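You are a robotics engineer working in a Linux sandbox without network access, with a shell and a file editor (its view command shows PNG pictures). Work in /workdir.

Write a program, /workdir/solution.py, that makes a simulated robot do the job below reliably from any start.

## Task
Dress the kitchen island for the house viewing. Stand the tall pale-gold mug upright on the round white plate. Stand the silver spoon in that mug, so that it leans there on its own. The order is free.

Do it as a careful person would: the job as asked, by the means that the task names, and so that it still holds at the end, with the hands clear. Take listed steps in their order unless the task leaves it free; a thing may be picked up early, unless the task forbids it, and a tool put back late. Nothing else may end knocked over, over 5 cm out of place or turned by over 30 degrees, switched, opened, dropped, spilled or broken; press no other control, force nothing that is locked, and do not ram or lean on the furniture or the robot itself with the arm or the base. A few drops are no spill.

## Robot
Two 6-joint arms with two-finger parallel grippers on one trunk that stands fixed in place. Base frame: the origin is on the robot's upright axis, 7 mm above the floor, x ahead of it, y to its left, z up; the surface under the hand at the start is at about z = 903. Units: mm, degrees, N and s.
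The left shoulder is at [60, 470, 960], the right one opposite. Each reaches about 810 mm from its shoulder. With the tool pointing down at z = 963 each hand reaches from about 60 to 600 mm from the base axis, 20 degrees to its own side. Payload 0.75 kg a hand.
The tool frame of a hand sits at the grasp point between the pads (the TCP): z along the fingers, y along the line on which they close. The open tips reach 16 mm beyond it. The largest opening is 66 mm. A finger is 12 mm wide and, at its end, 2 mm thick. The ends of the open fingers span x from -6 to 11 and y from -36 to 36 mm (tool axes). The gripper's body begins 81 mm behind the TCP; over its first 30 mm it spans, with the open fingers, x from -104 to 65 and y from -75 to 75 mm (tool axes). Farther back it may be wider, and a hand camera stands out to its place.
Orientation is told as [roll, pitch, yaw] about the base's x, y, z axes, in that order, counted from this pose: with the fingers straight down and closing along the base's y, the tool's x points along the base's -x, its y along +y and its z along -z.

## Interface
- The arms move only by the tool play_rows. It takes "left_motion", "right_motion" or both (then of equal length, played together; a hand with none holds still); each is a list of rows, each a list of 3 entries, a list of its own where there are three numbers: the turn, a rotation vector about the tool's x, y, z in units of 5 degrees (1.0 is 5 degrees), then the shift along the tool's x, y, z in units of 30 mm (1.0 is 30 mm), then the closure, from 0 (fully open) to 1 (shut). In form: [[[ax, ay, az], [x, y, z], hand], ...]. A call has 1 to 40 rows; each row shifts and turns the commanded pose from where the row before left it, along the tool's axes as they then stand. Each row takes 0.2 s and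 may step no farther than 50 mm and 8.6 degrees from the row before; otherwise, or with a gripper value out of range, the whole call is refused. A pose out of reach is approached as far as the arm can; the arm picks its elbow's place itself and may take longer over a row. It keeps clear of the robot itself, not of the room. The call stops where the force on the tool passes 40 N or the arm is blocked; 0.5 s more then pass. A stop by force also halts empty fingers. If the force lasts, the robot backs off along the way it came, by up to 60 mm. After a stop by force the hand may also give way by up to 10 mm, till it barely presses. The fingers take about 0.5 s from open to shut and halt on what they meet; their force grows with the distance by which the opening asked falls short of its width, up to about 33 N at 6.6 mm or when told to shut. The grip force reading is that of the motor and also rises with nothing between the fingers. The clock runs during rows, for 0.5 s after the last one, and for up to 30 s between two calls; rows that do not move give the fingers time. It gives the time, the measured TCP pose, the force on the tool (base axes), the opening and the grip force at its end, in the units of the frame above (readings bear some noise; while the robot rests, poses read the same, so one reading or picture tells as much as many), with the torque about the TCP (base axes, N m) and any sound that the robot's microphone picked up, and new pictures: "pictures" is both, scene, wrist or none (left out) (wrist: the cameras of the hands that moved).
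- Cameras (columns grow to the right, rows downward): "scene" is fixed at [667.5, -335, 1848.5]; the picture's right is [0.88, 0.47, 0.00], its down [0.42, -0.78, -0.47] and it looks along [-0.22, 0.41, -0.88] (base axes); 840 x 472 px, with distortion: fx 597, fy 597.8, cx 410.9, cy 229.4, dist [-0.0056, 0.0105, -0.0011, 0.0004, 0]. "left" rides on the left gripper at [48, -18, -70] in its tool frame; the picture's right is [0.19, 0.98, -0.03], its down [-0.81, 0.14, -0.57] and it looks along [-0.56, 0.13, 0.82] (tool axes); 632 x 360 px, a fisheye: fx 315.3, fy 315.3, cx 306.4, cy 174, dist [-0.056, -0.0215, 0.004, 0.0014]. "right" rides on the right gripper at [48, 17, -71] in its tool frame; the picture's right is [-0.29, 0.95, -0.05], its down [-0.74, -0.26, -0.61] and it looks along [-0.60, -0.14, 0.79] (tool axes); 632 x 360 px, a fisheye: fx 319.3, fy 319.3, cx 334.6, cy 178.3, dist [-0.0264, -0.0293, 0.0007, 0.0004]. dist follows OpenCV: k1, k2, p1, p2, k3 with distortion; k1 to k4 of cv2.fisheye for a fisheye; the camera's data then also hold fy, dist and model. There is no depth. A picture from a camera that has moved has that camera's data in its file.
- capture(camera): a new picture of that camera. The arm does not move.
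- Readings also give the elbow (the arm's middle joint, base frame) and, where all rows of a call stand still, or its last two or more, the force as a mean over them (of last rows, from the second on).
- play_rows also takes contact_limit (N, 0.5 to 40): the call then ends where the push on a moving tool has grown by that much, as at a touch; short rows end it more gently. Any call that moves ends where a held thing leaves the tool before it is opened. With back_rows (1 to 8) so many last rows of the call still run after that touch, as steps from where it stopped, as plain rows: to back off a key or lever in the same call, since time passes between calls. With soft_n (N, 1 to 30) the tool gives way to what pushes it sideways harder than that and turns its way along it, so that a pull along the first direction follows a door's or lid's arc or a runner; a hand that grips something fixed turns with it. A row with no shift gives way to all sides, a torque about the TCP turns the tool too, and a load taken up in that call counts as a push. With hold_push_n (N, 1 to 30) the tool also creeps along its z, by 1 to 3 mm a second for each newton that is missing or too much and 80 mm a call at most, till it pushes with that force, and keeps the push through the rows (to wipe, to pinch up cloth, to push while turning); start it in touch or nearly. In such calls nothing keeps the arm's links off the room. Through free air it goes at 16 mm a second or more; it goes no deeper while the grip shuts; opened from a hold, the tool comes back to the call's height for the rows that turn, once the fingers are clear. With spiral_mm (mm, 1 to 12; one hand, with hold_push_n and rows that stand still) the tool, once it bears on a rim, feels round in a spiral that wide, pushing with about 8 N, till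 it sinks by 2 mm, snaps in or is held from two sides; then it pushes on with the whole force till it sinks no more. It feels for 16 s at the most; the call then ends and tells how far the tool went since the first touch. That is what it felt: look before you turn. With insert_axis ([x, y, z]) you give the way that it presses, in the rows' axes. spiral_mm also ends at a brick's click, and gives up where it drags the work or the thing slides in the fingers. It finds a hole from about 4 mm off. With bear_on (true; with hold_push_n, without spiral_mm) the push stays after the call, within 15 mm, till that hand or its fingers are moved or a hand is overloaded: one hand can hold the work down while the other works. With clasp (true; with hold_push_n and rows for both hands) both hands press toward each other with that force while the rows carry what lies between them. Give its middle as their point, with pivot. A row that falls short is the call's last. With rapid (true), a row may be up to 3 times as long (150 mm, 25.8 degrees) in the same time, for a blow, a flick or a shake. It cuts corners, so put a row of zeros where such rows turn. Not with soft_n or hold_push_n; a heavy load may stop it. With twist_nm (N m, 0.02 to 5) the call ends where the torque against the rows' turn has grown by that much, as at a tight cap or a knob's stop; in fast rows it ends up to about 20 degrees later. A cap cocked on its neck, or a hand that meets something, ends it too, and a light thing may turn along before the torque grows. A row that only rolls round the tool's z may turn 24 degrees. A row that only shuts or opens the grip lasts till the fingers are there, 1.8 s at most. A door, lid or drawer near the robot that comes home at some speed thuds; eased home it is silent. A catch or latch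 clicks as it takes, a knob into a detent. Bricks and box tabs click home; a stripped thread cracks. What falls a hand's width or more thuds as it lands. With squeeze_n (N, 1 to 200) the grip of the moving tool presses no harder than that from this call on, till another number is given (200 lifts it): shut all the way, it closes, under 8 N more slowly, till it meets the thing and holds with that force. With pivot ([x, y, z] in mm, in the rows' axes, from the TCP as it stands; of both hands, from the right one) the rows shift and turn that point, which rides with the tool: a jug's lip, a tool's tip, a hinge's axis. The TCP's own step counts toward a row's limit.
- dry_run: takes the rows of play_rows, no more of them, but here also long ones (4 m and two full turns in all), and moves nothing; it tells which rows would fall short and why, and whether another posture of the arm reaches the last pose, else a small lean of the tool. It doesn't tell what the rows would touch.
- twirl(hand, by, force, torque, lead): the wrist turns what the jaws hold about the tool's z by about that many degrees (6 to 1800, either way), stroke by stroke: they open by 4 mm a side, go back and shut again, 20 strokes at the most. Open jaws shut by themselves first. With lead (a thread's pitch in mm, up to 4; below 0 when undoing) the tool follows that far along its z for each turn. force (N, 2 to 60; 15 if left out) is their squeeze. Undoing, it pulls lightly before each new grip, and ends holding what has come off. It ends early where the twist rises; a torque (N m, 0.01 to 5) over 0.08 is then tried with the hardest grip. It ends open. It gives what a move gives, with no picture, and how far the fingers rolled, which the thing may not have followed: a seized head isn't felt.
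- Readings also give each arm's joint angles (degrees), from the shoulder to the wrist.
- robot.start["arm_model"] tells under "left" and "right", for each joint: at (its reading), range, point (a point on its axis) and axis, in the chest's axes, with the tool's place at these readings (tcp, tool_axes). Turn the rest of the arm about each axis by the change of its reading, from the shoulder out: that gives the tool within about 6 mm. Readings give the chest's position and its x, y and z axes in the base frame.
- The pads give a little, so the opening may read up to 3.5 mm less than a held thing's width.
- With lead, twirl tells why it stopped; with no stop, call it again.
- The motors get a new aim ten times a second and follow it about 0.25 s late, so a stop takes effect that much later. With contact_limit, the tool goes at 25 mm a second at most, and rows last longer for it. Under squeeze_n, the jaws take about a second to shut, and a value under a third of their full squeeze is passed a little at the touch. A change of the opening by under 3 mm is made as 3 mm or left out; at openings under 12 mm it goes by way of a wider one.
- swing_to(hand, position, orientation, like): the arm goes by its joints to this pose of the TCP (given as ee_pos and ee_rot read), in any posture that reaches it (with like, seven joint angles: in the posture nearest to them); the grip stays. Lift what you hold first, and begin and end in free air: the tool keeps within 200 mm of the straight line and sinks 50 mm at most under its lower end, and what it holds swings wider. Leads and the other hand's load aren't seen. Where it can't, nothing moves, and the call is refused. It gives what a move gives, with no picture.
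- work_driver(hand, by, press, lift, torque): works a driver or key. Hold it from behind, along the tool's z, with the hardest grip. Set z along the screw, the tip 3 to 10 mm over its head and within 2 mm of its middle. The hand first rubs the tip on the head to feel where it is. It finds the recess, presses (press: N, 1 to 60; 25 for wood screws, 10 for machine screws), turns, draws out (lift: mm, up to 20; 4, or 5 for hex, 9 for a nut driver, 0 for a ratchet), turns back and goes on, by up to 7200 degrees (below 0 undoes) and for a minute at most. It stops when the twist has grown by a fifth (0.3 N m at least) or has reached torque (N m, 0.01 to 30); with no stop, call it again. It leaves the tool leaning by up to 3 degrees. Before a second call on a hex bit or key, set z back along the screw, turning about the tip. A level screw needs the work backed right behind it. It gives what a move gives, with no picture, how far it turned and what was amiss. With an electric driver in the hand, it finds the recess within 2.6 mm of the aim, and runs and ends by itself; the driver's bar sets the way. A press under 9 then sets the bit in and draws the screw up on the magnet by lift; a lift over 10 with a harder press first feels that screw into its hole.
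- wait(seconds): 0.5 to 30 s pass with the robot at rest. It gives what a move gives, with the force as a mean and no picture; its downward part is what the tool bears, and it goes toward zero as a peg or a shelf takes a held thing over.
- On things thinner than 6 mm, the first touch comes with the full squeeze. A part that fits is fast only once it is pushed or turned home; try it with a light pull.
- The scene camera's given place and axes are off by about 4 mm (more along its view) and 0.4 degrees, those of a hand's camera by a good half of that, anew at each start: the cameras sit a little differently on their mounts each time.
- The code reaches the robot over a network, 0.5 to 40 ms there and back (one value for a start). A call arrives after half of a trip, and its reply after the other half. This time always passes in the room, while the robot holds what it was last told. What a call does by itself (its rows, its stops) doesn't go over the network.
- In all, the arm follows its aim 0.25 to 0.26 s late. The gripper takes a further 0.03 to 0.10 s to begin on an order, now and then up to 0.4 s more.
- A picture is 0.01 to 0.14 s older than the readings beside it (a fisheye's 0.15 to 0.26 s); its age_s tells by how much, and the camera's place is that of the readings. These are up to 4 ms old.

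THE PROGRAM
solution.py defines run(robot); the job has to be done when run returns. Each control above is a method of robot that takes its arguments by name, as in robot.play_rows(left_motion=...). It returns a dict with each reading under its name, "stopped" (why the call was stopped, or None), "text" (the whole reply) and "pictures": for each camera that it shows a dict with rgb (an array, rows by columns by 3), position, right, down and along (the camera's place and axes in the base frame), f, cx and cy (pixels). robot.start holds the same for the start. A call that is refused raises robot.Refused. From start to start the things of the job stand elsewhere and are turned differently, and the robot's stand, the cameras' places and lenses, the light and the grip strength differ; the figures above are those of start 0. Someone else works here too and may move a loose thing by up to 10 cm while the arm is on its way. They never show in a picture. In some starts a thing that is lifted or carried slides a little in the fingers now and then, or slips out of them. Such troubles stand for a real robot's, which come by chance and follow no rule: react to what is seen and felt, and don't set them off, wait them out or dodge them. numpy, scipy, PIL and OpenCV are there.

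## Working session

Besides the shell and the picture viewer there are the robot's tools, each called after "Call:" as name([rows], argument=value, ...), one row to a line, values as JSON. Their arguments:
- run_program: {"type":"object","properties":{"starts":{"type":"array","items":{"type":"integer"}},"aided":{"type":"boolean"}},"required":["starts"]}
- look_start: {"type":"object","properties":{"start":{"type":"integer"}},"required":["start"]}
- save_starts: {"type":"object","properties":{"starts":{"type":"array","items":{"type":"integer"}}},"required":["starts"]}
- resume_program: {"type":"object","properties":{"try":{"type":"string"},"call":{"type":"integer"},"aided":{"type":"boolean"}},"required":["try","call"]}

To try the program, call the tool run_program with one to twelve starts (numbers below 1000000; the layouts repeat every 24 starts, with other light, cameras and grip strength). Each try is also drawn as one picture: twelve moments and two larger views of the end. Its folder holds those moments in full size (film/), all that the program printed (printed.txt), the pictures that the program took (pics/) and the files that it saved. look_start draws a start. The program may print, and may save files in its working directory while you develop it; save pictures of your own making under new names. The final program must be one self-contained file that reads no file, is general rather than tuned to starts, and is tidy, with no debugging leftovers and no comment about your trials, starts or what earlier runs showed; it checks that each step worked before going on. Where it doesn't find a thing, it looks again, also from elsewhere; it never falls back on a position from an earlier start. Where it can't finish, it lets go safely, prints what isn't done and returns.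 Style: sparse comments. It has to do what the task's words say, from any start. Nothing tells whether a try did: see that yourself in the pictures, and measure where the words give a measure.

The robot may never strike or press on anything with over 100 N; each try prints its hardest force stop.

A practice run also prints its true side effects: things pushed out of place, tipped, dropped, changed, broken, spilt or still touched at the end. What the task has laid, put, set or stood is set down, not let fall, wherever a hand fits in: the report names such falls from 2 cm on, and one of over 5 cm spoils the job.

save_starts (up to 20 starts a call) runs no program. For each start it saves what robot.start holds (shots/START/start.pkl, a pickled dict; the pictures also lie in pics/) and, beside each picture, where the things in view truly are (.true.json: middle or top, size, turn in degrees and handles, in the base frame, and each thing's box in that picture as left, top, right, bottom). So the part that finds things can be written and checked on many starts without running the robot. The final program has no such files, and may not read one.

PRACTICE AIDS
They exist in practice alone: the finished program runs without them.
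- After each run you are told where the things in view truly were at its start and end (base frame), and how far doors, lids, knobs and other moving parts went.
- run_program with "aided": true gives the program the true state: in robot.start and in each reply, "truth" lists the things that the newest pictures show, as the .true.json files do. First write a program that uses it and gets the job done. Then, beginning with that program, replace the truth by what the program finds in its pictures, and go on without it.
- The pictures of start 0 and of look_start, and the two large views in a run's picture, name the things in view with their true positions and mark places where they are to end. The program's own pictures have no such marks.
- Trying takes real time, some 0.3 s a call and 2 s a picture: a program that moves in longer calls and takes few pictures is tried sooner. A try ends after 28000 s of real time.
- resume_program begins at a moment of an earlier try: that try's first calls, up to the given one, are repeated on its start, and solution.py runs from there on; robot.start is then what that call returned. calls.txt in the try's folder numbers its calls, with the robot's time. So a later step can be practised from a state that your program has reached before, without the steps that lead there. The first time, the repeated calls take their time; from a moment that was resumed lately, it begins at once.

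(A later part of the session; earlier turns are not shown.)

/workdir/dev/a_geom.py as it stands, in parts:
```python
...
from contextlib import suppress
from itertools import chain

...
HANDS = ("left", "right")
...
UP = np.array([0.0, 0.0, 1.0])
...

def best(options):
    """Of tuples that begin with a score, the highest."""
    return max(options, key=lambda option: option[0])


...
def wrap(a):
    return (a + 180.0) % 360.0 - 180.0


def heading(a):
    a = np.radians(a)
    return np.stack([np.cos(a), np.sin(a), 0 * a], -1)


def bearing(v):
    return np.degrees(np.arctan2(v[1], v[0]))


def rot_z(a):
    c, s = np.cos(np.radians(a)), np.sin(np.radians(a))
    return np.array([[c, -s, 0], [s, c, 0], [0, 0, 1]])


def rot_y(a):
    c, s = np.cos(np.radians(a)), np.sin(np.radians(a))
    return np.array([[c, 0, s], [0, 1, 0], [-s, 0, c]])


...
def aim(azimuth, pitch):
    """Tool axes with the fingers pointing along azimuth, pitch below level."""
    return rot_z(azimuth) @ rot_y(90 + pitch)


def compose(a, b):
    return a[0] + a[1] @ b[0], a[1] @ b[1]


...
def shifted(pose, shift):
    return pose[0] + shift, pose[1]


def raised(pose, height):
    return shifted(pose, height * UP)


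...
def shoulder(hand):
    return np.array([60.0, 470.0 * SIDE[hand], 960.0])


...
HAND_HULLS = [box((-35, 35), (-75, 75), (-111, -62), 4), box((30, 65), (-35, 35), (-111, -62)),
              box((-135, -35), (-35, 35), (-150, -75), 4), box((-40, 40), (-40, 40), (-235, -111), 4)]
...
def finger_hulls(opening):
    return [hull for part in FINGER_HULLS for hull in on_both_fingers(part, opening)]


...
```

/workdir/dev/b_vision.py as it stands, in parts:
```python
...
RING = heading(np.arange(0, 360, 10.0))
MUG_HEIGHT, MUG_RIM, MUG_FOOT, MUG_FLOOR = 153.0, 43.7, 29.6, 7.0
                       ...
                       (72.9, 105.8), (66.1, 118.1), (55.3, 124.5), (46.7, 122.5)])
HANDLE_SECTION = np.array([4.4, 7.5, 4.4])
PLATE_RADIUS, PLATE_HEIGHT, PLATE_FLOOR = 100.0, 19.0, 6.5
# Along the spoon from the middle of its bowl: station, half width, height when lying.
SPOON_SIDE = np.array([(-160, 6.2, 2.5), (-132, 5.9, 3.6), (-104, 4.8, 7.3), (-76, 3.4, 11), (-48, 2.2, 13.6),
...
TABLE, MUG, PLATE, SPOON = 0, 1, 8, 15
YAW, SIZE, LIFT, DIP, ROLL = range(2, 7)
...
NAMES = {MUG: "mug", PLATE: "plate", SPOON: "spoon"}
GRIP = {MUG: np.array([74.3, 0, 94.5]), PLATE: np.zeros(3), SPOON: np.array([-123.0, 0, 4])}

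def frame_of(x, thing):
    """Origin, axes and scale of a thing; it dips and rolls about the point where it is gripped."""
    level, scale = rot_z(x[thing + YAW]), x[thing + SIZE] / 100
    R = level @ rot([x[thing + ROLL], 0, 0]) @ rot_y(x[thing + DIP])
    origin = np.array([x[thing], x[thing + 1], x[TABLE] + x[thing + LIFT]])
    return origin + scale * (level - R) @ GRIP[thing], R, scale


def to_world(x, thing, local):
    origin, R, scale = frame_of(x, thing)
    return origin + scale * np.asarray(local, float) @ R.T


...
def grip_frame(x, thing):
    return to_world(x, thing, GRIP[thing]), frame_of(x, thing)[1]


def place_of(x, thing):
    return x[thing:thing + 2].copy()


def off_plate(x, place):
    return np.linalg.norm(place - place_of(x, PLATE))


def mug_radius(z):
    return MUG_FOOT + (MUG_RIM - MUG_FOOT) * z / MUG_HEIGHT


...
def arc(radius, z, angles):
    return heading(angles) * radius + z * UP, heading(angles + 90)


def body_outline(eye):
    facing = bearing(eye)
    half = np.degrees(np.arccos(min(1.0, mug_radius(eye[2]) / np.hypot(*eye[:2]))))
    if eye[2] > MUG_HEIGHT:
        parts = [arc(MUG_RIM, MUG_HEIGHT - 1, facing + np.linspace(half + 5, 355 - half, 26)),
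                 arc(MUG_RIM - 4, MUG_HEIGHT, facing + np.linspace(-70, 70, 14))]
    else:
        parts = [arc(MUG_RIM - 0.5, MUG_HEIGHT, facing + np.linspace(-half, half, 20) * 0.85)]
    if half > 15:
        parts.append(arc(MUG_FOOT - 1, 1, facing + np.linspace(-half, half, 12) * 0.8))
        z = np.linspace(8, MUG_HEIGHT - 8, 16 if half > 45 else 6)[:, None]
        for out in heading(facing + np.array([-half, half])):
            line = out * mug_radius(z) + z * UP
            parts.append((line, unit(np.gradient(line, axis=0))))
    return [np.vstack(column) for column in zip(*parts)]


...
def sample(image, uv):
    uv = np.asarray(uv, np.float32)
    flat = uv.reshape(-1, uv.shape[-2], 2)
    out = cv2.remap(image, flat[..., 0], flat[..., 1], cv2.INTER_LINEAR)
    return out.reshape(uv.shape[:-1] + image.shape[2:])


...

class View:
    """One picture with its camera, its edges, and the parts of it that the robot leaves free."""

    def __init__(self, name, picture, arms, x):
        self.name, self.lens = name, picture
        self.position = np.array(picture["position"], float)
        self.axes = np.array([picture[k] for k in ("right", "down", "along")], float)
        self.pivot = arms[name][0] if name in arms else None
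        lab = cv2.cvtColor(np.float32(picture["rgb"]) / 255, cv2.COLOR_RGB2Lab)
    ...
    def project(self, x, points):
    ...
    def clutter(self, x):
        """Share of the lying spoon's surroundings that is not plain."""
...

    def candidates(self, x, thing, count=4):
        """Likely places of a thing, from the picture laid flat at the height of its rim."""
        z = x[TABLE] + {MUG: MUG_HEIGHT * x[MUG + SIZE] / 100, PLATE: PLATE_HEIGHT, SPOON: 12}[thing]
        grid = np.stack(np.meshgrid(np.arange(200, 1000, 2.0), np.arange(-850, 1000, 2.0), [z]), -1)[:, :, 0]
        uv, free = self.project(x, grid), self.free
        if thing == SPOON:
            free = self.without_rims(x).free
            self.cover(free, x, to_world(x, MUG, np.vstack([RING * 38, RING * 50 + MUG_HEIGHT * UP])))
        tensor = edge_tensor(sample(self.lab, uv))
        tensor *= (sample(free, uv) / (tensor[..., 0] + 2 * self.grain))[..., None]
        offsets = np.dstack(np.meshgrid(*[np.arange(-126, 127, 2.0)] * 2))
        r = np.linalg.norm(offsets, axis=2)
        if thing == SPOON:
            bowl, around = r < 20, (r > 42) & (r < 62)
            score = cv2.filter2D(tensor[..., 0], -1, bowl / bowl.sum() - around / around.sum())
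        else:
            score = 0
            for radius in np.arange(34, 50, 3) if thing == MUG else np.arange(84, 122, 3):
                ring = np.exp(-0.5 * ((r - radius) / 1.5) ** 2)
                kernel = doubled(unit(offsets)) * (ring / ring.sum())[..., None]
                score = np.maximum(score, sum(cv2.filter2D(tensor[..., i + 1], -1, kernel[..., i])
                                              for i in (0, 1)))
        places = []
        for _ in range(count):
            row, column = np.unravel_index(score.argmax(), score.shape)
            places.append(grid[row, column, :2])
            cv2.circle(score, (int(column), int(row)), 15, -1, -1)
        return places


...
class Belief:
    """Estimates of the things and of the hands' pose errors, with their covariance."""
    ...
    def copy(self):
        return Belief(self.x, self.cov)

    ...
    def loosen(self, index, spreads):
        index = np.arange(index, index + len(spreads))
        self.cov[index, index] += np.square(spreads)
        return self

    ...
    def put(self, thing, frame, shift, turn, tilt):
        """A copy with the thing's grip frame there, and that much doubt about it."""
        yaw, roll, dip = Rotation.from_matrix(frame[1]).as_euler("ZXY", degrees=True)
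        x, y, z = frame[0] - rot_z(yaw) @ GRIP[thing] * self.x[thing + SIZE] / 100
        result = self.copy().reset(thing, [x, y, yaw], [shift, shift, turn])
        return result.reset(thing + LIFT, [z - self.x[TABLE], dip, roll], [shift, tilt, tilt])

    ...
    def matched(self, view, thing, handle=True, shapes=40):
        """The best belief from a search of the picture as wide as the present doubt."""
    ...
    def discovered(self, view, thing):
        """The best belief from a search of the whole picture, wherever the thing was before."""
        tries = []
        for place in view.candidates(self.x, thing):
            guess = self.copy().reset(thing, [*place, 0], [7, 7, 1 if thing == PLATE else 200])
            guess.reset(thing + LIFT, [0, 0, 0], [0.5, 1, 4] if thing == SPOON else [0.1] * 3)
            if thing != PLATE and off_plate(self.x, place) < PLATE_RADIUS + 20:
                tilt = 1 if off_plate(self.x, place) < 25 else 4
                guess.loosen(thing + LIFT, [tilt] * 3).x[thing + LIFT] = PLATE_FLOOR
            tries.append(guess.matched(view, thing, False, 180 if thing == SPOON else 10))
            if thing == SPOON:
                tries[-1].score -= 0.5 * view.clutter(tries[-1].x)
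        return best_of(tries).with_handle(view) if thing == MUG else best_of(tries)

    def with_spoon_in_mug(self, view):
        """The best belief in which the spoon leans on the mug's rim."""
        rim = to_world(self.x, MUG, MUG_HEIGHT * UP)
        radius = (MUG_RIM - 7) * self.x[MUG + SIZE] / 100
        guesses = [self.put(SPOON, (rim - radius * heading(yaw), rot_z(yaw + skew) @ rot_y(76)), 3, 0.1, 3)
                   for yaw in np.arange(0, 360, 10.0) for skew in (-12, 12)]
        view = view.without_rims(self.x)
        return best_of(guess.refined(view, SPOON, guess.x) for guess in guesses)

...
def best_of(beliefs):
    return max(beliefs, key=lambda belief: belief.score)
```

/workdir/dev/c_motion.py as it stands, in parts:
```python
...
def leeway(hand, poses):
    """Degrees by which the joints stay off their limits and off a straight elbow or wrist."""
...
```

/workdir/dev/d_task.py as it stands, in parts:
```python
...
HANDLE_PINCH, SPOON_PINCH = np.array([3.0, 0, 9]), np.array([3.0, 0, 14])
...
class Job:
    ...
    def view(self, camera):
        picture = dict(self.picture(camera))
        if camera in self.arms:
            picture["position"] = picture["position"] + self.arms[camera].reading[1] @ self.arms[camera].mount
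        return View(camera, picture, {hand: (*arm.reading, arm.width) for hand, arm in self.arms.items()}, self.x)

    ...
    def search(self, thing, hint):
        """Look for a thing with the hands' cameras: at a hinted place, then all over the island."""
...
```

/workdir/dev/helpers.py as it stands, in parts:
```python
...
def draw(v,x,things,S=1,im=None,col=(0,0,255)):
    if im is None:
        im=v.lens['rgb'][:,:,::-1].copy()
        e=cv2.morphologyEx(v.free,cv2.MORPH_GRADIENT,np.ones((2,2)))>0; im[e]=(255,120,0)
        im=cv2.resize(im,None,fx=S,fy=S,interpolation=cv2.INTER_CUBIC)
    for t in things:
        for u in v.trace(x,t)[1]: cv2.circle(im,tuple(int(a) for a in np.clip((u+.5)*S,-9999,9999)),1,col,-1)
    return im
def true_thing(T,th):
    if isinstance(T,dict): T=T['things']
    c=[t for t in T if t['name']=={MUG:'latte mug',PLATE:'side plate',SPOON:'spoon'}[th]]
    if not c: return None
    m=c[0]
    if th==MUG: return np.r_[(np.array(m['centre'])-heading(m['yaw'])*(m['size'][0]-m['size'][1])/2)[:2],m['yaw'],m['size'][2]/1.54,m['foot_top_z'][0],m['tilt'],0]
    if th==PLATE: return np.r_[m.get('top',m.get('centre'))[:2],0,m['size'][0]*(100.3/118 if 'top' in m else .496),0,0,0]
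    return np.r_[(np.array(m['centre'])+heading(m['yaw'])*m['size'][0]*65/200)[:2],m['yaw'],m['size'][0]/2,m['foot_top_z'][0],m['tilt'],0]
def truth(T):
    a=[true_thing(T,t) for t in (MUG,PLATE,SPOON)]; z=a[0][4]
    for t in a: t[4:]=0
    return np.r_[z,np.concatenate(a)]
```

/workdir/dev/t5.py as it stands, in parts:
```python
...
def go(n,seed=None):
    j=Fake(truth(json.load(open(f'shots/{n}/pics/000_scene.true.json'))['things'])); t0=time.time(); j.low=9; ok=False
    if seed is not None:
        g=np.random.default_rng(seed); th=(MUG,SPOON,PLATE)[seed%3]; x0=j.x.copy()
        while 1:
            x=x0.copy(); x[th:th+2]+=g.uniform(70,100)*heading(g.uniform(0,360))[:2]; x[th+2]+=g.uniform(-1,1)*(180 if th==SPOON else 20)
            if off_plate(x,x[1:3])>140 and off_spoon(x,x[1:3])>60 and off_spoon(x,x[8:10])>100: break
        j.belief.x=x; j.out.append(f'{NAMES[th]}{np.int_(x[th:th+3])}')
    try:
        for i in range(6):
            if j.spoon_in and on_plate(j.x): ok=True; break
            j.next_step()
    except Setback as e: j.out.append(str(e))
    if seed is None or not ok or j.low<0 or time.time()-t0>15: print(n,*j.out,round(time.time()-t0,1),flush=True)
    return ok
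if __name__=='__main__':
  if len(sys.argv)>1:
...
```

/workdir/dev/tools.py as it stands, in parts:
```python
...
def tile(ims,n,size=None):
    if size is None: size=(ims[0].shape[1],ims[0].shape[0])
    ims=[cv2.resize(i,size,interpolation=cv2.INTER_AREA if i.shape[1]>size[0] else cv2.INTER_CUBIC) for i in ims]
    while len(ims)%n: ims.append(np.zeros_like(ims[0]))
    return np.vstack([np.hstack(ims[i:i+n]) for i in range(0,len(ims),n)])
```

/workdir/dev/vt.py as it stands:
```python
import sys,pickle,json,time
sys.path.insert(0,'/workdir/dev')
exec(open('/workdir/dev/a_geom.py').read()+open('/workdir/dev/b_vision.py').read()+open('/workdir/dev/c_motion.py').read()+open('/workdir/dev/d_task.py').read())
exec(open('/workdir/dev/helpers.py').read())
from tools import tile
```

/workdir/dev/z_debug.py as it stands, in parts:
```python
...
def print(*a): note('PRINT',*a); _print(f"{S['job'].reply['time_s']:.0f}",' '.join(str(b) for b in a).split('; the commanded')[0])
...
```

View /workdir/runs/034_start21/film.png

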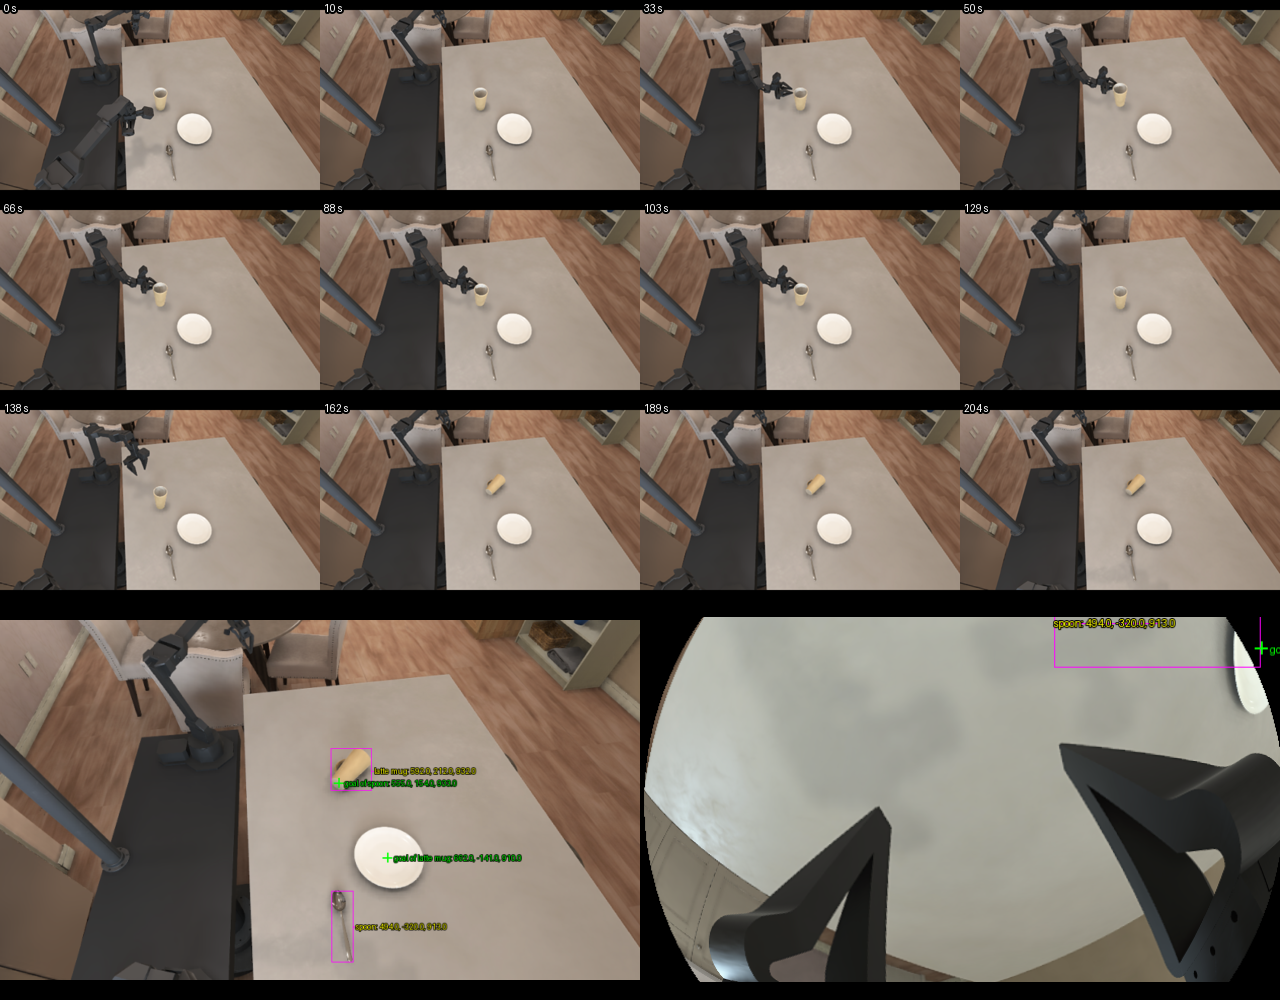

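```bash
cd /workdir && cat > dev/t9.py <<'EOF'
from vt import *
L=[truth(json.load(open(f'shots/{n}/pics/000_scene.true.json'))['things']) for n in range(24)]
def lying(b,place,phi,side):
    R=rot_z(phi)@rot_y(84.7)@rot_z(63*side); s=b.x[MUG+SIZE]/100
    c=np.r_[place,b.x[TABLE]+36.5*s]
    return b.put(MUG,(c+s*R@(GRIP[MUG]-76*UP),R),1,1,1).x
FLIP=rot_z(180)
def fam():
    H={}
    for az in (90,-90):
        for mis in (-22,0,15):
            for p in (10,25,40):
                for f in (0,1):
                    R=aim(az-np.sign(az)*mis,p)@(FLIP if f else np.eye(3)); H[('hf' if f else 'h',az,mis,p)]=(-R@HANDLE_PINCH,R)
    for psi in range(30,331,20):
        for az in (90,-90):
            for p in (40,60,90,120,140):
                R=rot_z(psi)@rot_y(5.3)@aim(az,p); H[('r' if p<=90 else 'rf',psi,az,p)]=(rot_z(psi)@[41,0,141]-GRIP[MUG]-R@HANDLE_PINCH,R)
    return H
H=fam(); BODY=np.vstack(finger_hulls(26)+HAND_HULLS); FING=len(BODY)-len(np.vstack(HAND_HULLS))
def ok(hand,x,hold):
    p=compose(grip_frame(x,MUG),hold); z=(p[0]+BODY@p[1].T)[:,2]-x[0]
    if z[FING:].min()<12 or z.min()<-14: return False
    return leeway(hand,[p,shifted(p,-50*p[1][:,2]),raised(p,30)])>0
def case(seed):
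    g=np.random.default_rng(seed); b=Belief(); b.x[:22]=L[seed%24]
    while 1:
        th=g.uniform(0,360); phi=th+g.normal(0,15); base=b.x[1:3]+g.uniform(85,125)*heading(th)[:2]; c=base+70*heading(phi)[:2]
        if c[0]>390 and min(off_plate(b.x,c),off_plate(b.x,2*c-base),off_plate(b.x,base))>120: return lying(b,c,phi,np.sign(np.cos(np.radians(phi)))),c,phi
def one(seed):
    x,c,phi=case(seed); out=set()
    for hand in HANDS:
        for k,h in H.items():
            if k[0] not in out and ok(hand,x,h): out.add(k[0])
    return out,c,phi,bearing(frame_of(x,MUG)[1][:,0])
if __name__=='__main__':
    print([tuple(np.int_(l[1:3]).tolist()) for l in L])
    from multiprocessing import Pool
    R=Pool(2).map(one,range(480))
    for S in ('h','h hf','r','r rf','h r','h hf r rf'): print(S,np.mean([bool(r[0]&set(S.split())) for r in R]))
    for r in [r for r in R if not r[0]][:25]: print(np.int_(r[1]),int(wrap(r[2])),int(r[3]),[int(np.linalg.norm(r[1]-shoulder(h)[:2])) for h in HANDS],end=' | ')
EOF
python3 dev/t9.py; grep -h "mug\[" runs/014_start19/log.txt runs/021_start3/log.txt | grep -o "mug\[[^s]*" | uniq | head -20
```

```text
[(504, 258), (509, 188), (550, -18), (468, 104), (497, 253), (552, 146), (500, 243), (490, 181), (486, 77), (502, 157), (555, 131), (553, 144), (514, 155), (483, 644), (493, 154), (578, 161), (549, 163), (513, 59), (526, 41), (500, 127), (495, 68), (480, 48), (526, 232), (540, 150)]
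h 0.6375
h hf 0.6666666666666666
r 0.6395833333333333
r rf 0.6395833333333333
h r 0.7208333333333333
h hf r rf 0.7270833333333333
[683 218] 10 97 [672, 929] | [638 154] -7 79 [658, 851] | [654 307] 4 91 [616, 978] | [731  67] -26 60 [782, 860] | [730 213] 22 109 [718, 957] | [630 134] 20 107 [662, 831] | [660 292] 15 103 [626, 970] | [719 201] 18 106 [712, 940] | [673 247] 22 109 [652, 943] | [717 113] -17 69 [747, 878] | [660 205] 20 108 [656, 903] | [732 214] 5 93 [718, 959] | [667  18] -12 74 [757, 780] | [673 159] -15 71 [687, 879] | [685 229] 16 103 [670, 938] | [690 266] 7 94 [662, 969] | [719 143] -8 79 [736, 900] | [695 105] -23 64 [732, 857] | [674 112] 19 107 [710, 847] | [661 -40] -35 51 [788, 739] | [643 346] 20 107 [596, 1003] | [674 218] 25 112 [664, 922] | [717 147] 14 101 [731, 901] | [653 671] 0 86 [626, 1286] | [659 113] -12 74 [697, 836] | mug[501 146 988] y88 t0 z911 
mug[572 271 953] y144 t74 z860 
mug[589 271 940] y151 t85 z869 
mug[469 123 987] y89 t0 z910 
mug[555 104 987] y89 t27 z887 
mug[489 147 939] y57 t85 z868 
```

```bash
cd /workdir && cat > /tmp/a.py <<'EOF'
import re,glob,numpy as np
R=[]
for f in glob.glob('runs/0[1-3]*/log.txt'):
    L=open(f).read().split('\n')
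    for i,l in enumerate(L):
        m=re.search(r'follow .* F \[(.*?)\] w \S+ q \[(.*?)\]',l)
        if m: R.append([np.linalg.norm(np.array(m[1].split(),float)),*np.array(m[2].split(),float)])
        if 'STOPPED' in l and 'force' in l: print(f[5:17],np.int_(R[-1]),l[14:110])
R=np.array(R)
for lo in (25,35,40,45,50,55,60,70,80,100,130):
    s=R[(R[:,3]>=lo)&(R[:,3]<lo+5+5*(lo>=60))]; 
    if len(s): print(lo,len(s),np.percentile(s[:,0],[50,90,99,100]).round())
EOF
python3 /tmp/a.py; cd dev; cd ..; python3 dev/t5.py
```

```text
016_start8/l [24 11 13 99  5 61 98] STOPPED stopped in row 1 (right hand): the force on the tool passed its limit at 42 N (the readi
034_start2/l [ 16 -57  47  41  59  62 -75] TOPPED stopped in row 5 (left hand): the force on the tool passed its limit at 40 N (the reading
015_start8/l [ 35  43  53  32 -38  34  42] STOPPED stopped in row 3 (right hand): the force on the tool passed its limit at 40 N (the readi
029_start3/l [ 23  14   7 112  37  52  86] STOPPED stopped in row 1 (right hand): the force on the tool passed its limit at 46 N (the readi
017_start32/ [ 19   8   5 109  -2  61  93] STOPPED stopped in row 1 (right hand): the force on the tool passed its limit at 43 N (the readi
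030_start13/ [ 32 -28  41  37   2 104  57] TOPPED stopped in row 16 (left hand): the force on the tool passed its limit at 40 N (the readin
030_start13/ [ 32 -28  41  37   2 104  57] TOPPED stopped in row 10 (left hand): the force on the tool passed its limit at 40 N (the readin
030_start13/ [ 31 -21  38  44 -15 101  59] STOPPED stopped in row 17 (left hand): the force on the tool passed its limit at 40 N (the readi
030_start13/ [ 31 -21  38  44 -15 101  59] STOPPED stopped in row 4 (left hand): the force on the tool passed its limit at 40 N (the readin
017_start45/ [ 24   6   6 110  11  59  89] TOPPED stopped in row 1 (right hand): the force on the tool passed its limit at 46 N (the readin
017_start42/ [ 25  43  31  50 -60 108  93] TOPPED stopped in row 18 (right hand): the force on the tool passed its limit at 40 N (the readi
25 5 [32. 32. 32. 32.]
35 24 [30. 37. 38. 38.]
40 36 [29. 35. 37. 37.]
45 65 [20. 30. 33. 34.]
50 66 [20. 28. 32. 33.]
55 99 [19. 27. 33. 38.]
60 193 [11. 24. 28. 29.]
70 426 [10. 22. 24. 24.]
80 682 [12. 19. 22. 26.]
100 305 [13. 18. 23. 25.]
130 46 [12. 15. 16. 16.]
0 l:mug[469 154  91](16,18) r:spoon[ 35   0 112][10 15 28] l:mug[704  94  91](33,16) 1.6
1 l:mug[474 147  92](27,29) r:spoon[ 38   0 112][ 9 15 28] l:mug[678  77  92](35,20) 0.5
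2 l:mug[550  12 110](30,18) r:mug[ 709 -213  102](15,8) r:spoon[ 36   0 112][  8 -15  10] 0.1
3 l:mug[543 -58  89](35,19) r:spoon[ 54   0 112][  9 -15  10] 0.0
4 l:mug[427 181  97](27,30) r:spoon[ 13   0 112][ 9 15 28] l:mug[706 101  97](34,11) 1.5
5 l:mug[492 105 130](18,22) r:mug[ 690 -100  106](12,8) r:spoon[ 45   0 112][  9 -15  28] 1.2
6 l:mug[430 168  91](20,22) r:spoon[ 35   0 112][ 9 14 28] l:mug[651  78  91](31,27) 1.2
7 l:mug[455 147  93](30,34) r:spoon[ 41   0 112][10 14 28] l:mug[660  70  93](37,24) 0.4
8 l:mug[451  70 111](38,37) r:mug[681 -72 111](11,9) r:spoon[ 49   0 112][  9 -15  28] 0.3
9 l:mug[429 157 135](28,17) r:mug[663 -58 111](7,8) r:spoon[ 46   0 112][ 10 -15  28] 3.6
10 l:mug[493 -49  85](20,21) r:mug[684 -83 109](12,9) r:spoon[ 45   0 112][  9 -15  28] 3.0
11 l:mug[484 107 129](17,22) r:mug[ 687 -128  105](14,13) r:spoon[ 46   0 112][ 10 -15  10] 1.2
12 l:mug[598  -5  88](25,22) r:spoon[ 46   0 112][  9 -15  10] 0.0
13 l:mug[690 448  79](25,8) l:spoon[12  0 96][ 15 -30  10] 0.0
14 l:mug[636 -32  73](28,6) r:spoon[ 49   0 112][  9 -15  28] 0.1
15 l:mug[618   3  86](16,17) r:spoon[ 33   0 112][  9 -15  28] 0.1
16 l:mug[618  -4  84](15,15) r:spoon[ 48   0 112][ 10 -15  28] 0.1
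17 l:mug[478  57 114](41,35) r:mug[ 696 -119  106](14,11) r:spoon[ 38   0 112][ 10 -15  28] 0.3
18 l:mug[505  35 106](31,34) r:mug[ 678 -226   98](9,11) r:spoon[ 50   0 112][  8 -15  10] 0.1
19 l:mug[490  92 133](28,16) r:mug[ 657 -130  109](11,11) r:spoon[ 51   0 112][  9 -15  10] 0.3
20 l:mug[495  31 111](38,34) r:mug[672 -92 111](10,8) r:spoon[ 47   0 112][ 10 -15  28] 0.4
21 l:mug[480  45 112](42,36) r:mug[ 662 -141  104](11,12) r:spoon[ 49   0 112][  9 -15  10] 0.1
22 l:mug[535  78  94](23,24) r:spoon[ 16   0 112][ 9 15 10] 0.0
23 l:mug[578  -5  96](33,22) r:spoon[ 11   0 112][ 9 15 10] 0.0
```

```bash
cd /workdir && mkdir -p old/v22 && cp dev/[a-d]_*.py dev/z_debug.py old/v22/ && python3 - <<'EOF'
import re
def sub(f,*pairs):
    s=open(f).read()
    for a,b in pairs:
        assert s.count(a)==1,(f,a,s.count(a))
        s=s.replace(a,b)
    open(f,'w').write(s)
open('dev/ed.py','w').write('''def sub(f,*pairs):
    f='/workdir/dev/'+{'a':'a_geom.py','b':'b_vision.py','c':'c_motion.py','d':'d_task.py','z':'z_debug.py'}.get(f,f); s=open(f).read()
    for a,b in pairs:
        assert s.count(a)==1,(f,a,s.count(a))
        s=s.replace(a,b)
    open(f,'w').write(s)
''')
sub('dev/a_geom.py',('''def best(options):''','''class Strain(Setback):
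    """A stop by force with a nearly straight arm, where the joints' friction reads as a push."""


def best(options):'''))
sub('dev/b_vision.py',
('SPOON: np.array([-123.0, 0, 4])}','SPOON: np.array([-101.0, 0, 7.7])}'),
('HANDLE_SECTION = np.array([4.4, 7.5, 4.4])\n','''HANDLE_SECTION = np.array([4.4, 7.5, 4.4])
MUG_HULL = np.vstack([RING * MUG_FOOT, RING * MUG_RIM + MUG_HEIGHT * UP, [[79, 0, 92]]])
'''),
('''def mug_radius(z):''','''def fallen(x):
    return frame_of(x, MUG)[1][2, 2] < 0.7


def mug_radius(z):'''),
('''min(1.0, mug_radius(eye[2]) / np.hypot(*eye[:2]))))''','''np.clip(mug_radius(eye[2]) / np.hypot(*eye[:2]), -1, 1)))'''),
('''    if half > 15:
''','''    if eye[2] < 0:
        parts.append(arc(MUG_FOOT - 1, 1, facing + np.linspace(half + 5, 355 - half, 12)))
    if half > 15:
'''),
('''    def candidates(self, x, thing, count=4):
        """Likely places of a thing, from the picture laid flat at the height of its rim."""
        z = x[TABLE] + {MUG: MUG_HEIGHT * x[MUG + SIZE] / 100, PLATE: PLATE_HEIGHT, SPOON: 12}[thing]
        grid = np.stack(np.meshgrid(np.arange(200, 1000, 2.0), np.arange(-850, 1000, 2.0), [z]), -1)[:, :, 0]
''','''    def yellow_bars(self, x):
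        """Middle and direction of the yellow patches that are about as large as a mug on its side."""
        grid = level_grid(x[TABLE] + MUG_RIM)
        uv = self.project(x, grid)
        near = (np.linalg.norm(grid[..., :2] - place_of(x, MUG), axis=2) < 450) & (sample(self.free, uv) > 0.5)
        if not near.any():
            return
        yellow = sample(self.lab, uv)[..., 2]
        for excess in (7, 14):
            patches = np.uint8(near & (yellow > np.percentile(yellow[near], 40) + excess))
            _, labels, stats, _ = cv2.connectedComponentsWithStats(cv2.erode(patches, np.ones((9, 9))))
            for label in np.flatnonzero((stats[:, 4] > 600) & (stats[:, 4] < 6000)):
                points = grid[labels == label][:, :2]
                yield points.mean(0), bearing(np.linalg.eigh(np.cov(points.T))[1][:, 1])

    def candidates(self, x, thing, count=4):
        """Likely places of a thing, from the picture laid flat at the height of its rim."""
        grid = level_grid(x[TABLE] + {MUG: MUG_HEIGHT * x[MUG + SIZE] / 100, PLATE: PLATE_HEIGHT, SPOON: 12}[thing])
'''),
('''class View:''','''def level_grid(z):
    return np.stack(np.meshgrid(np.arange(200, 1000, 2.0), np.arange(-850, 1000, 2.0), [z]), -1)[:, :, 0]


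class View:'''),
('''                tries[-1].score -= 0.5 * view.clutter(tries[-1].x)
''','''                leap = np.linalg.norm(place - place_of(self.x, SPOON)) * (self.x[SPOON] > 0)
                tries[-1].score -= 0.5 * view.clutter(tries[-1].x) + max(leap - 300, 0) / 1500
'''),
('''    def with_spoon_in_mug(self, view):''','''    def with_mug_fallen(self, view):
        """The best belief in which the mug lies on its side, with the handle on the island."""
        tries, scale = [self.copy()], self.x[MUG + SIZE] / 100
        for place, direction in view.yellow_bars(self.x):
            middle = np.append(place, self.x[TABLE] + scale * mug_radius(MUG_HEIGHT / 2))
            for turn, roll in product((0, 180), (63, -63)):
                R = rot_z(direction + turn) @ rot_y(84.7) @ rot_z(roll)
                frame = middle + scale * R @ (GRIP[MUG] - MUG_HEIGHT / 2 * UP), R
                tries.append(self.put(MUG, frame, 3, 12, 3).loosen(MUG, [15, 15]).matched(view, MUG))
        return best_of(tries)

    def with_spoon_in_mug(self, view):'''))
sub('dev/a_geom.py',('from itertools import chain','from itertools import chain, product'))
EOF
cat > dev/t10.py <<'EOF'
from vt import *
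import glob
ims=[]
for r in sys.argv[1:]:
  for f in sorted(glob.glob(f'runs/{r}/views.pkl')):
    V=pickle.load(open(f,'rb')); n=0
    for i,w in enumerate(V):
        m=true_thing(w['truth'],MUG)
        if m is None or m[5]<60 or len(w['x'])!=34 or n>3: continue
        n+=1; t0=time.time(); v=View(w['name'],w['pic'],w['arms'],w['x']); b0=Belief(w['x'],w['cov']); b=b0.with_mug_fallen(v); t1=time.time()-t0
        T=w['truth']; t=[t for t in (T['things'] if isinstance(T,dict) else T) if t['name']=='latte mug'][0]
        print(f[5:16],i,w['name'],len(list(v.yellow_bars(w['x']))),round(b.score,2),'up',round(b0.discovered(v,MUG).score,2),to_world(b.x,MUG,[17.5,0,77])-t['centre'],round(bearing(frame_of(b.x,MUG)[1][:,0])-t['yaw']),b.x[1:8],round(t1,1))
        ims.append(draw(v,b.x,(MUG,)))
cv2.imwrite('/tmp/o.png',tile(ims[:12],3,(560,315)))
EOF
python3 dev/t10.py 021_start3 '034*'
```

```text
021_start3/ 11 scene 2 0.86 up 0.25 [ 1.8 -4.3  0.3] 1 [554.7 141.8 132.9  99.9 -89.5  76.6 -64.7] 1.3
021_start3/ 12 right 0 0.0 up 0.68 [-16.8 -30.2  50.5] 30 [471.4  99.4  87.5  99.8   0.    0.    0. ] 0.0
021_start3/ 13 left 0 0.0 up 0.29 [227.5 -33.3  51.8] -151 [717.6 131.1 -93.5  99.7   0.    0.    0. ] 0.0
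021_start3/ 14 scene 2 0.86 up 0.23 [ 2.6 -4.3  1.7] 1 [555.4 141.7 132.8  99.8 -89.4  76.6 -64.6] 1.2
034_start2/ 10 scene 2 0.85 up 0.49 [-5.   0.9 -1.8] 0 [633.6 354.8 -20.6  94.9 -84.3  77.7  65.4] 1.2
034_start2/ 11 left 2 0.82 up 0.26 [ 7.  -9.7  0.2] 0 [643.8 340.8 -18.3  94.6 -84.6  76.5  61.7] 2.1
034_start2/ 12 left 2 0.68 up 0.41 [-31.   -0.4  -1.4] 8 [599.9 348.5 -12.7  94.3 -85.1  77.9  63.2] 1.8
034_start2/ 13 left 2 0.75 up 0.33 [11.5 -8.   0.3] 0 [648.3 342.3 -18.2  94.7 -84.6  76.3  61.4] 1.8
034_start21 8 left 3 0.46 up 0.6 [-67.9 250.3  -4.6] 8 [471.6 429.9  63.2  95.6 -85.3  80.   60.2] 2.2
034_start21 9 scene 2 0.85 up 0.22 [-1.2 -3.3  3.7] -1 [530.5 197.4  56.2  95.9 -86.4  77.3  62.4] 0.8
034_start21 10 left 2 0.79 up 0.26 [16.9 -7.6  3.9] -175 [598.  144.1  34.1  95.7 -86.2  77.3 -62.7] 1.9
034_start21 11 left 2 0.55 up 0.29 [35.1 40.7  4.2] -208 [ 686.2  234.6 -151.5   95.7  -86.2   77.8   62.6] 1.7
```

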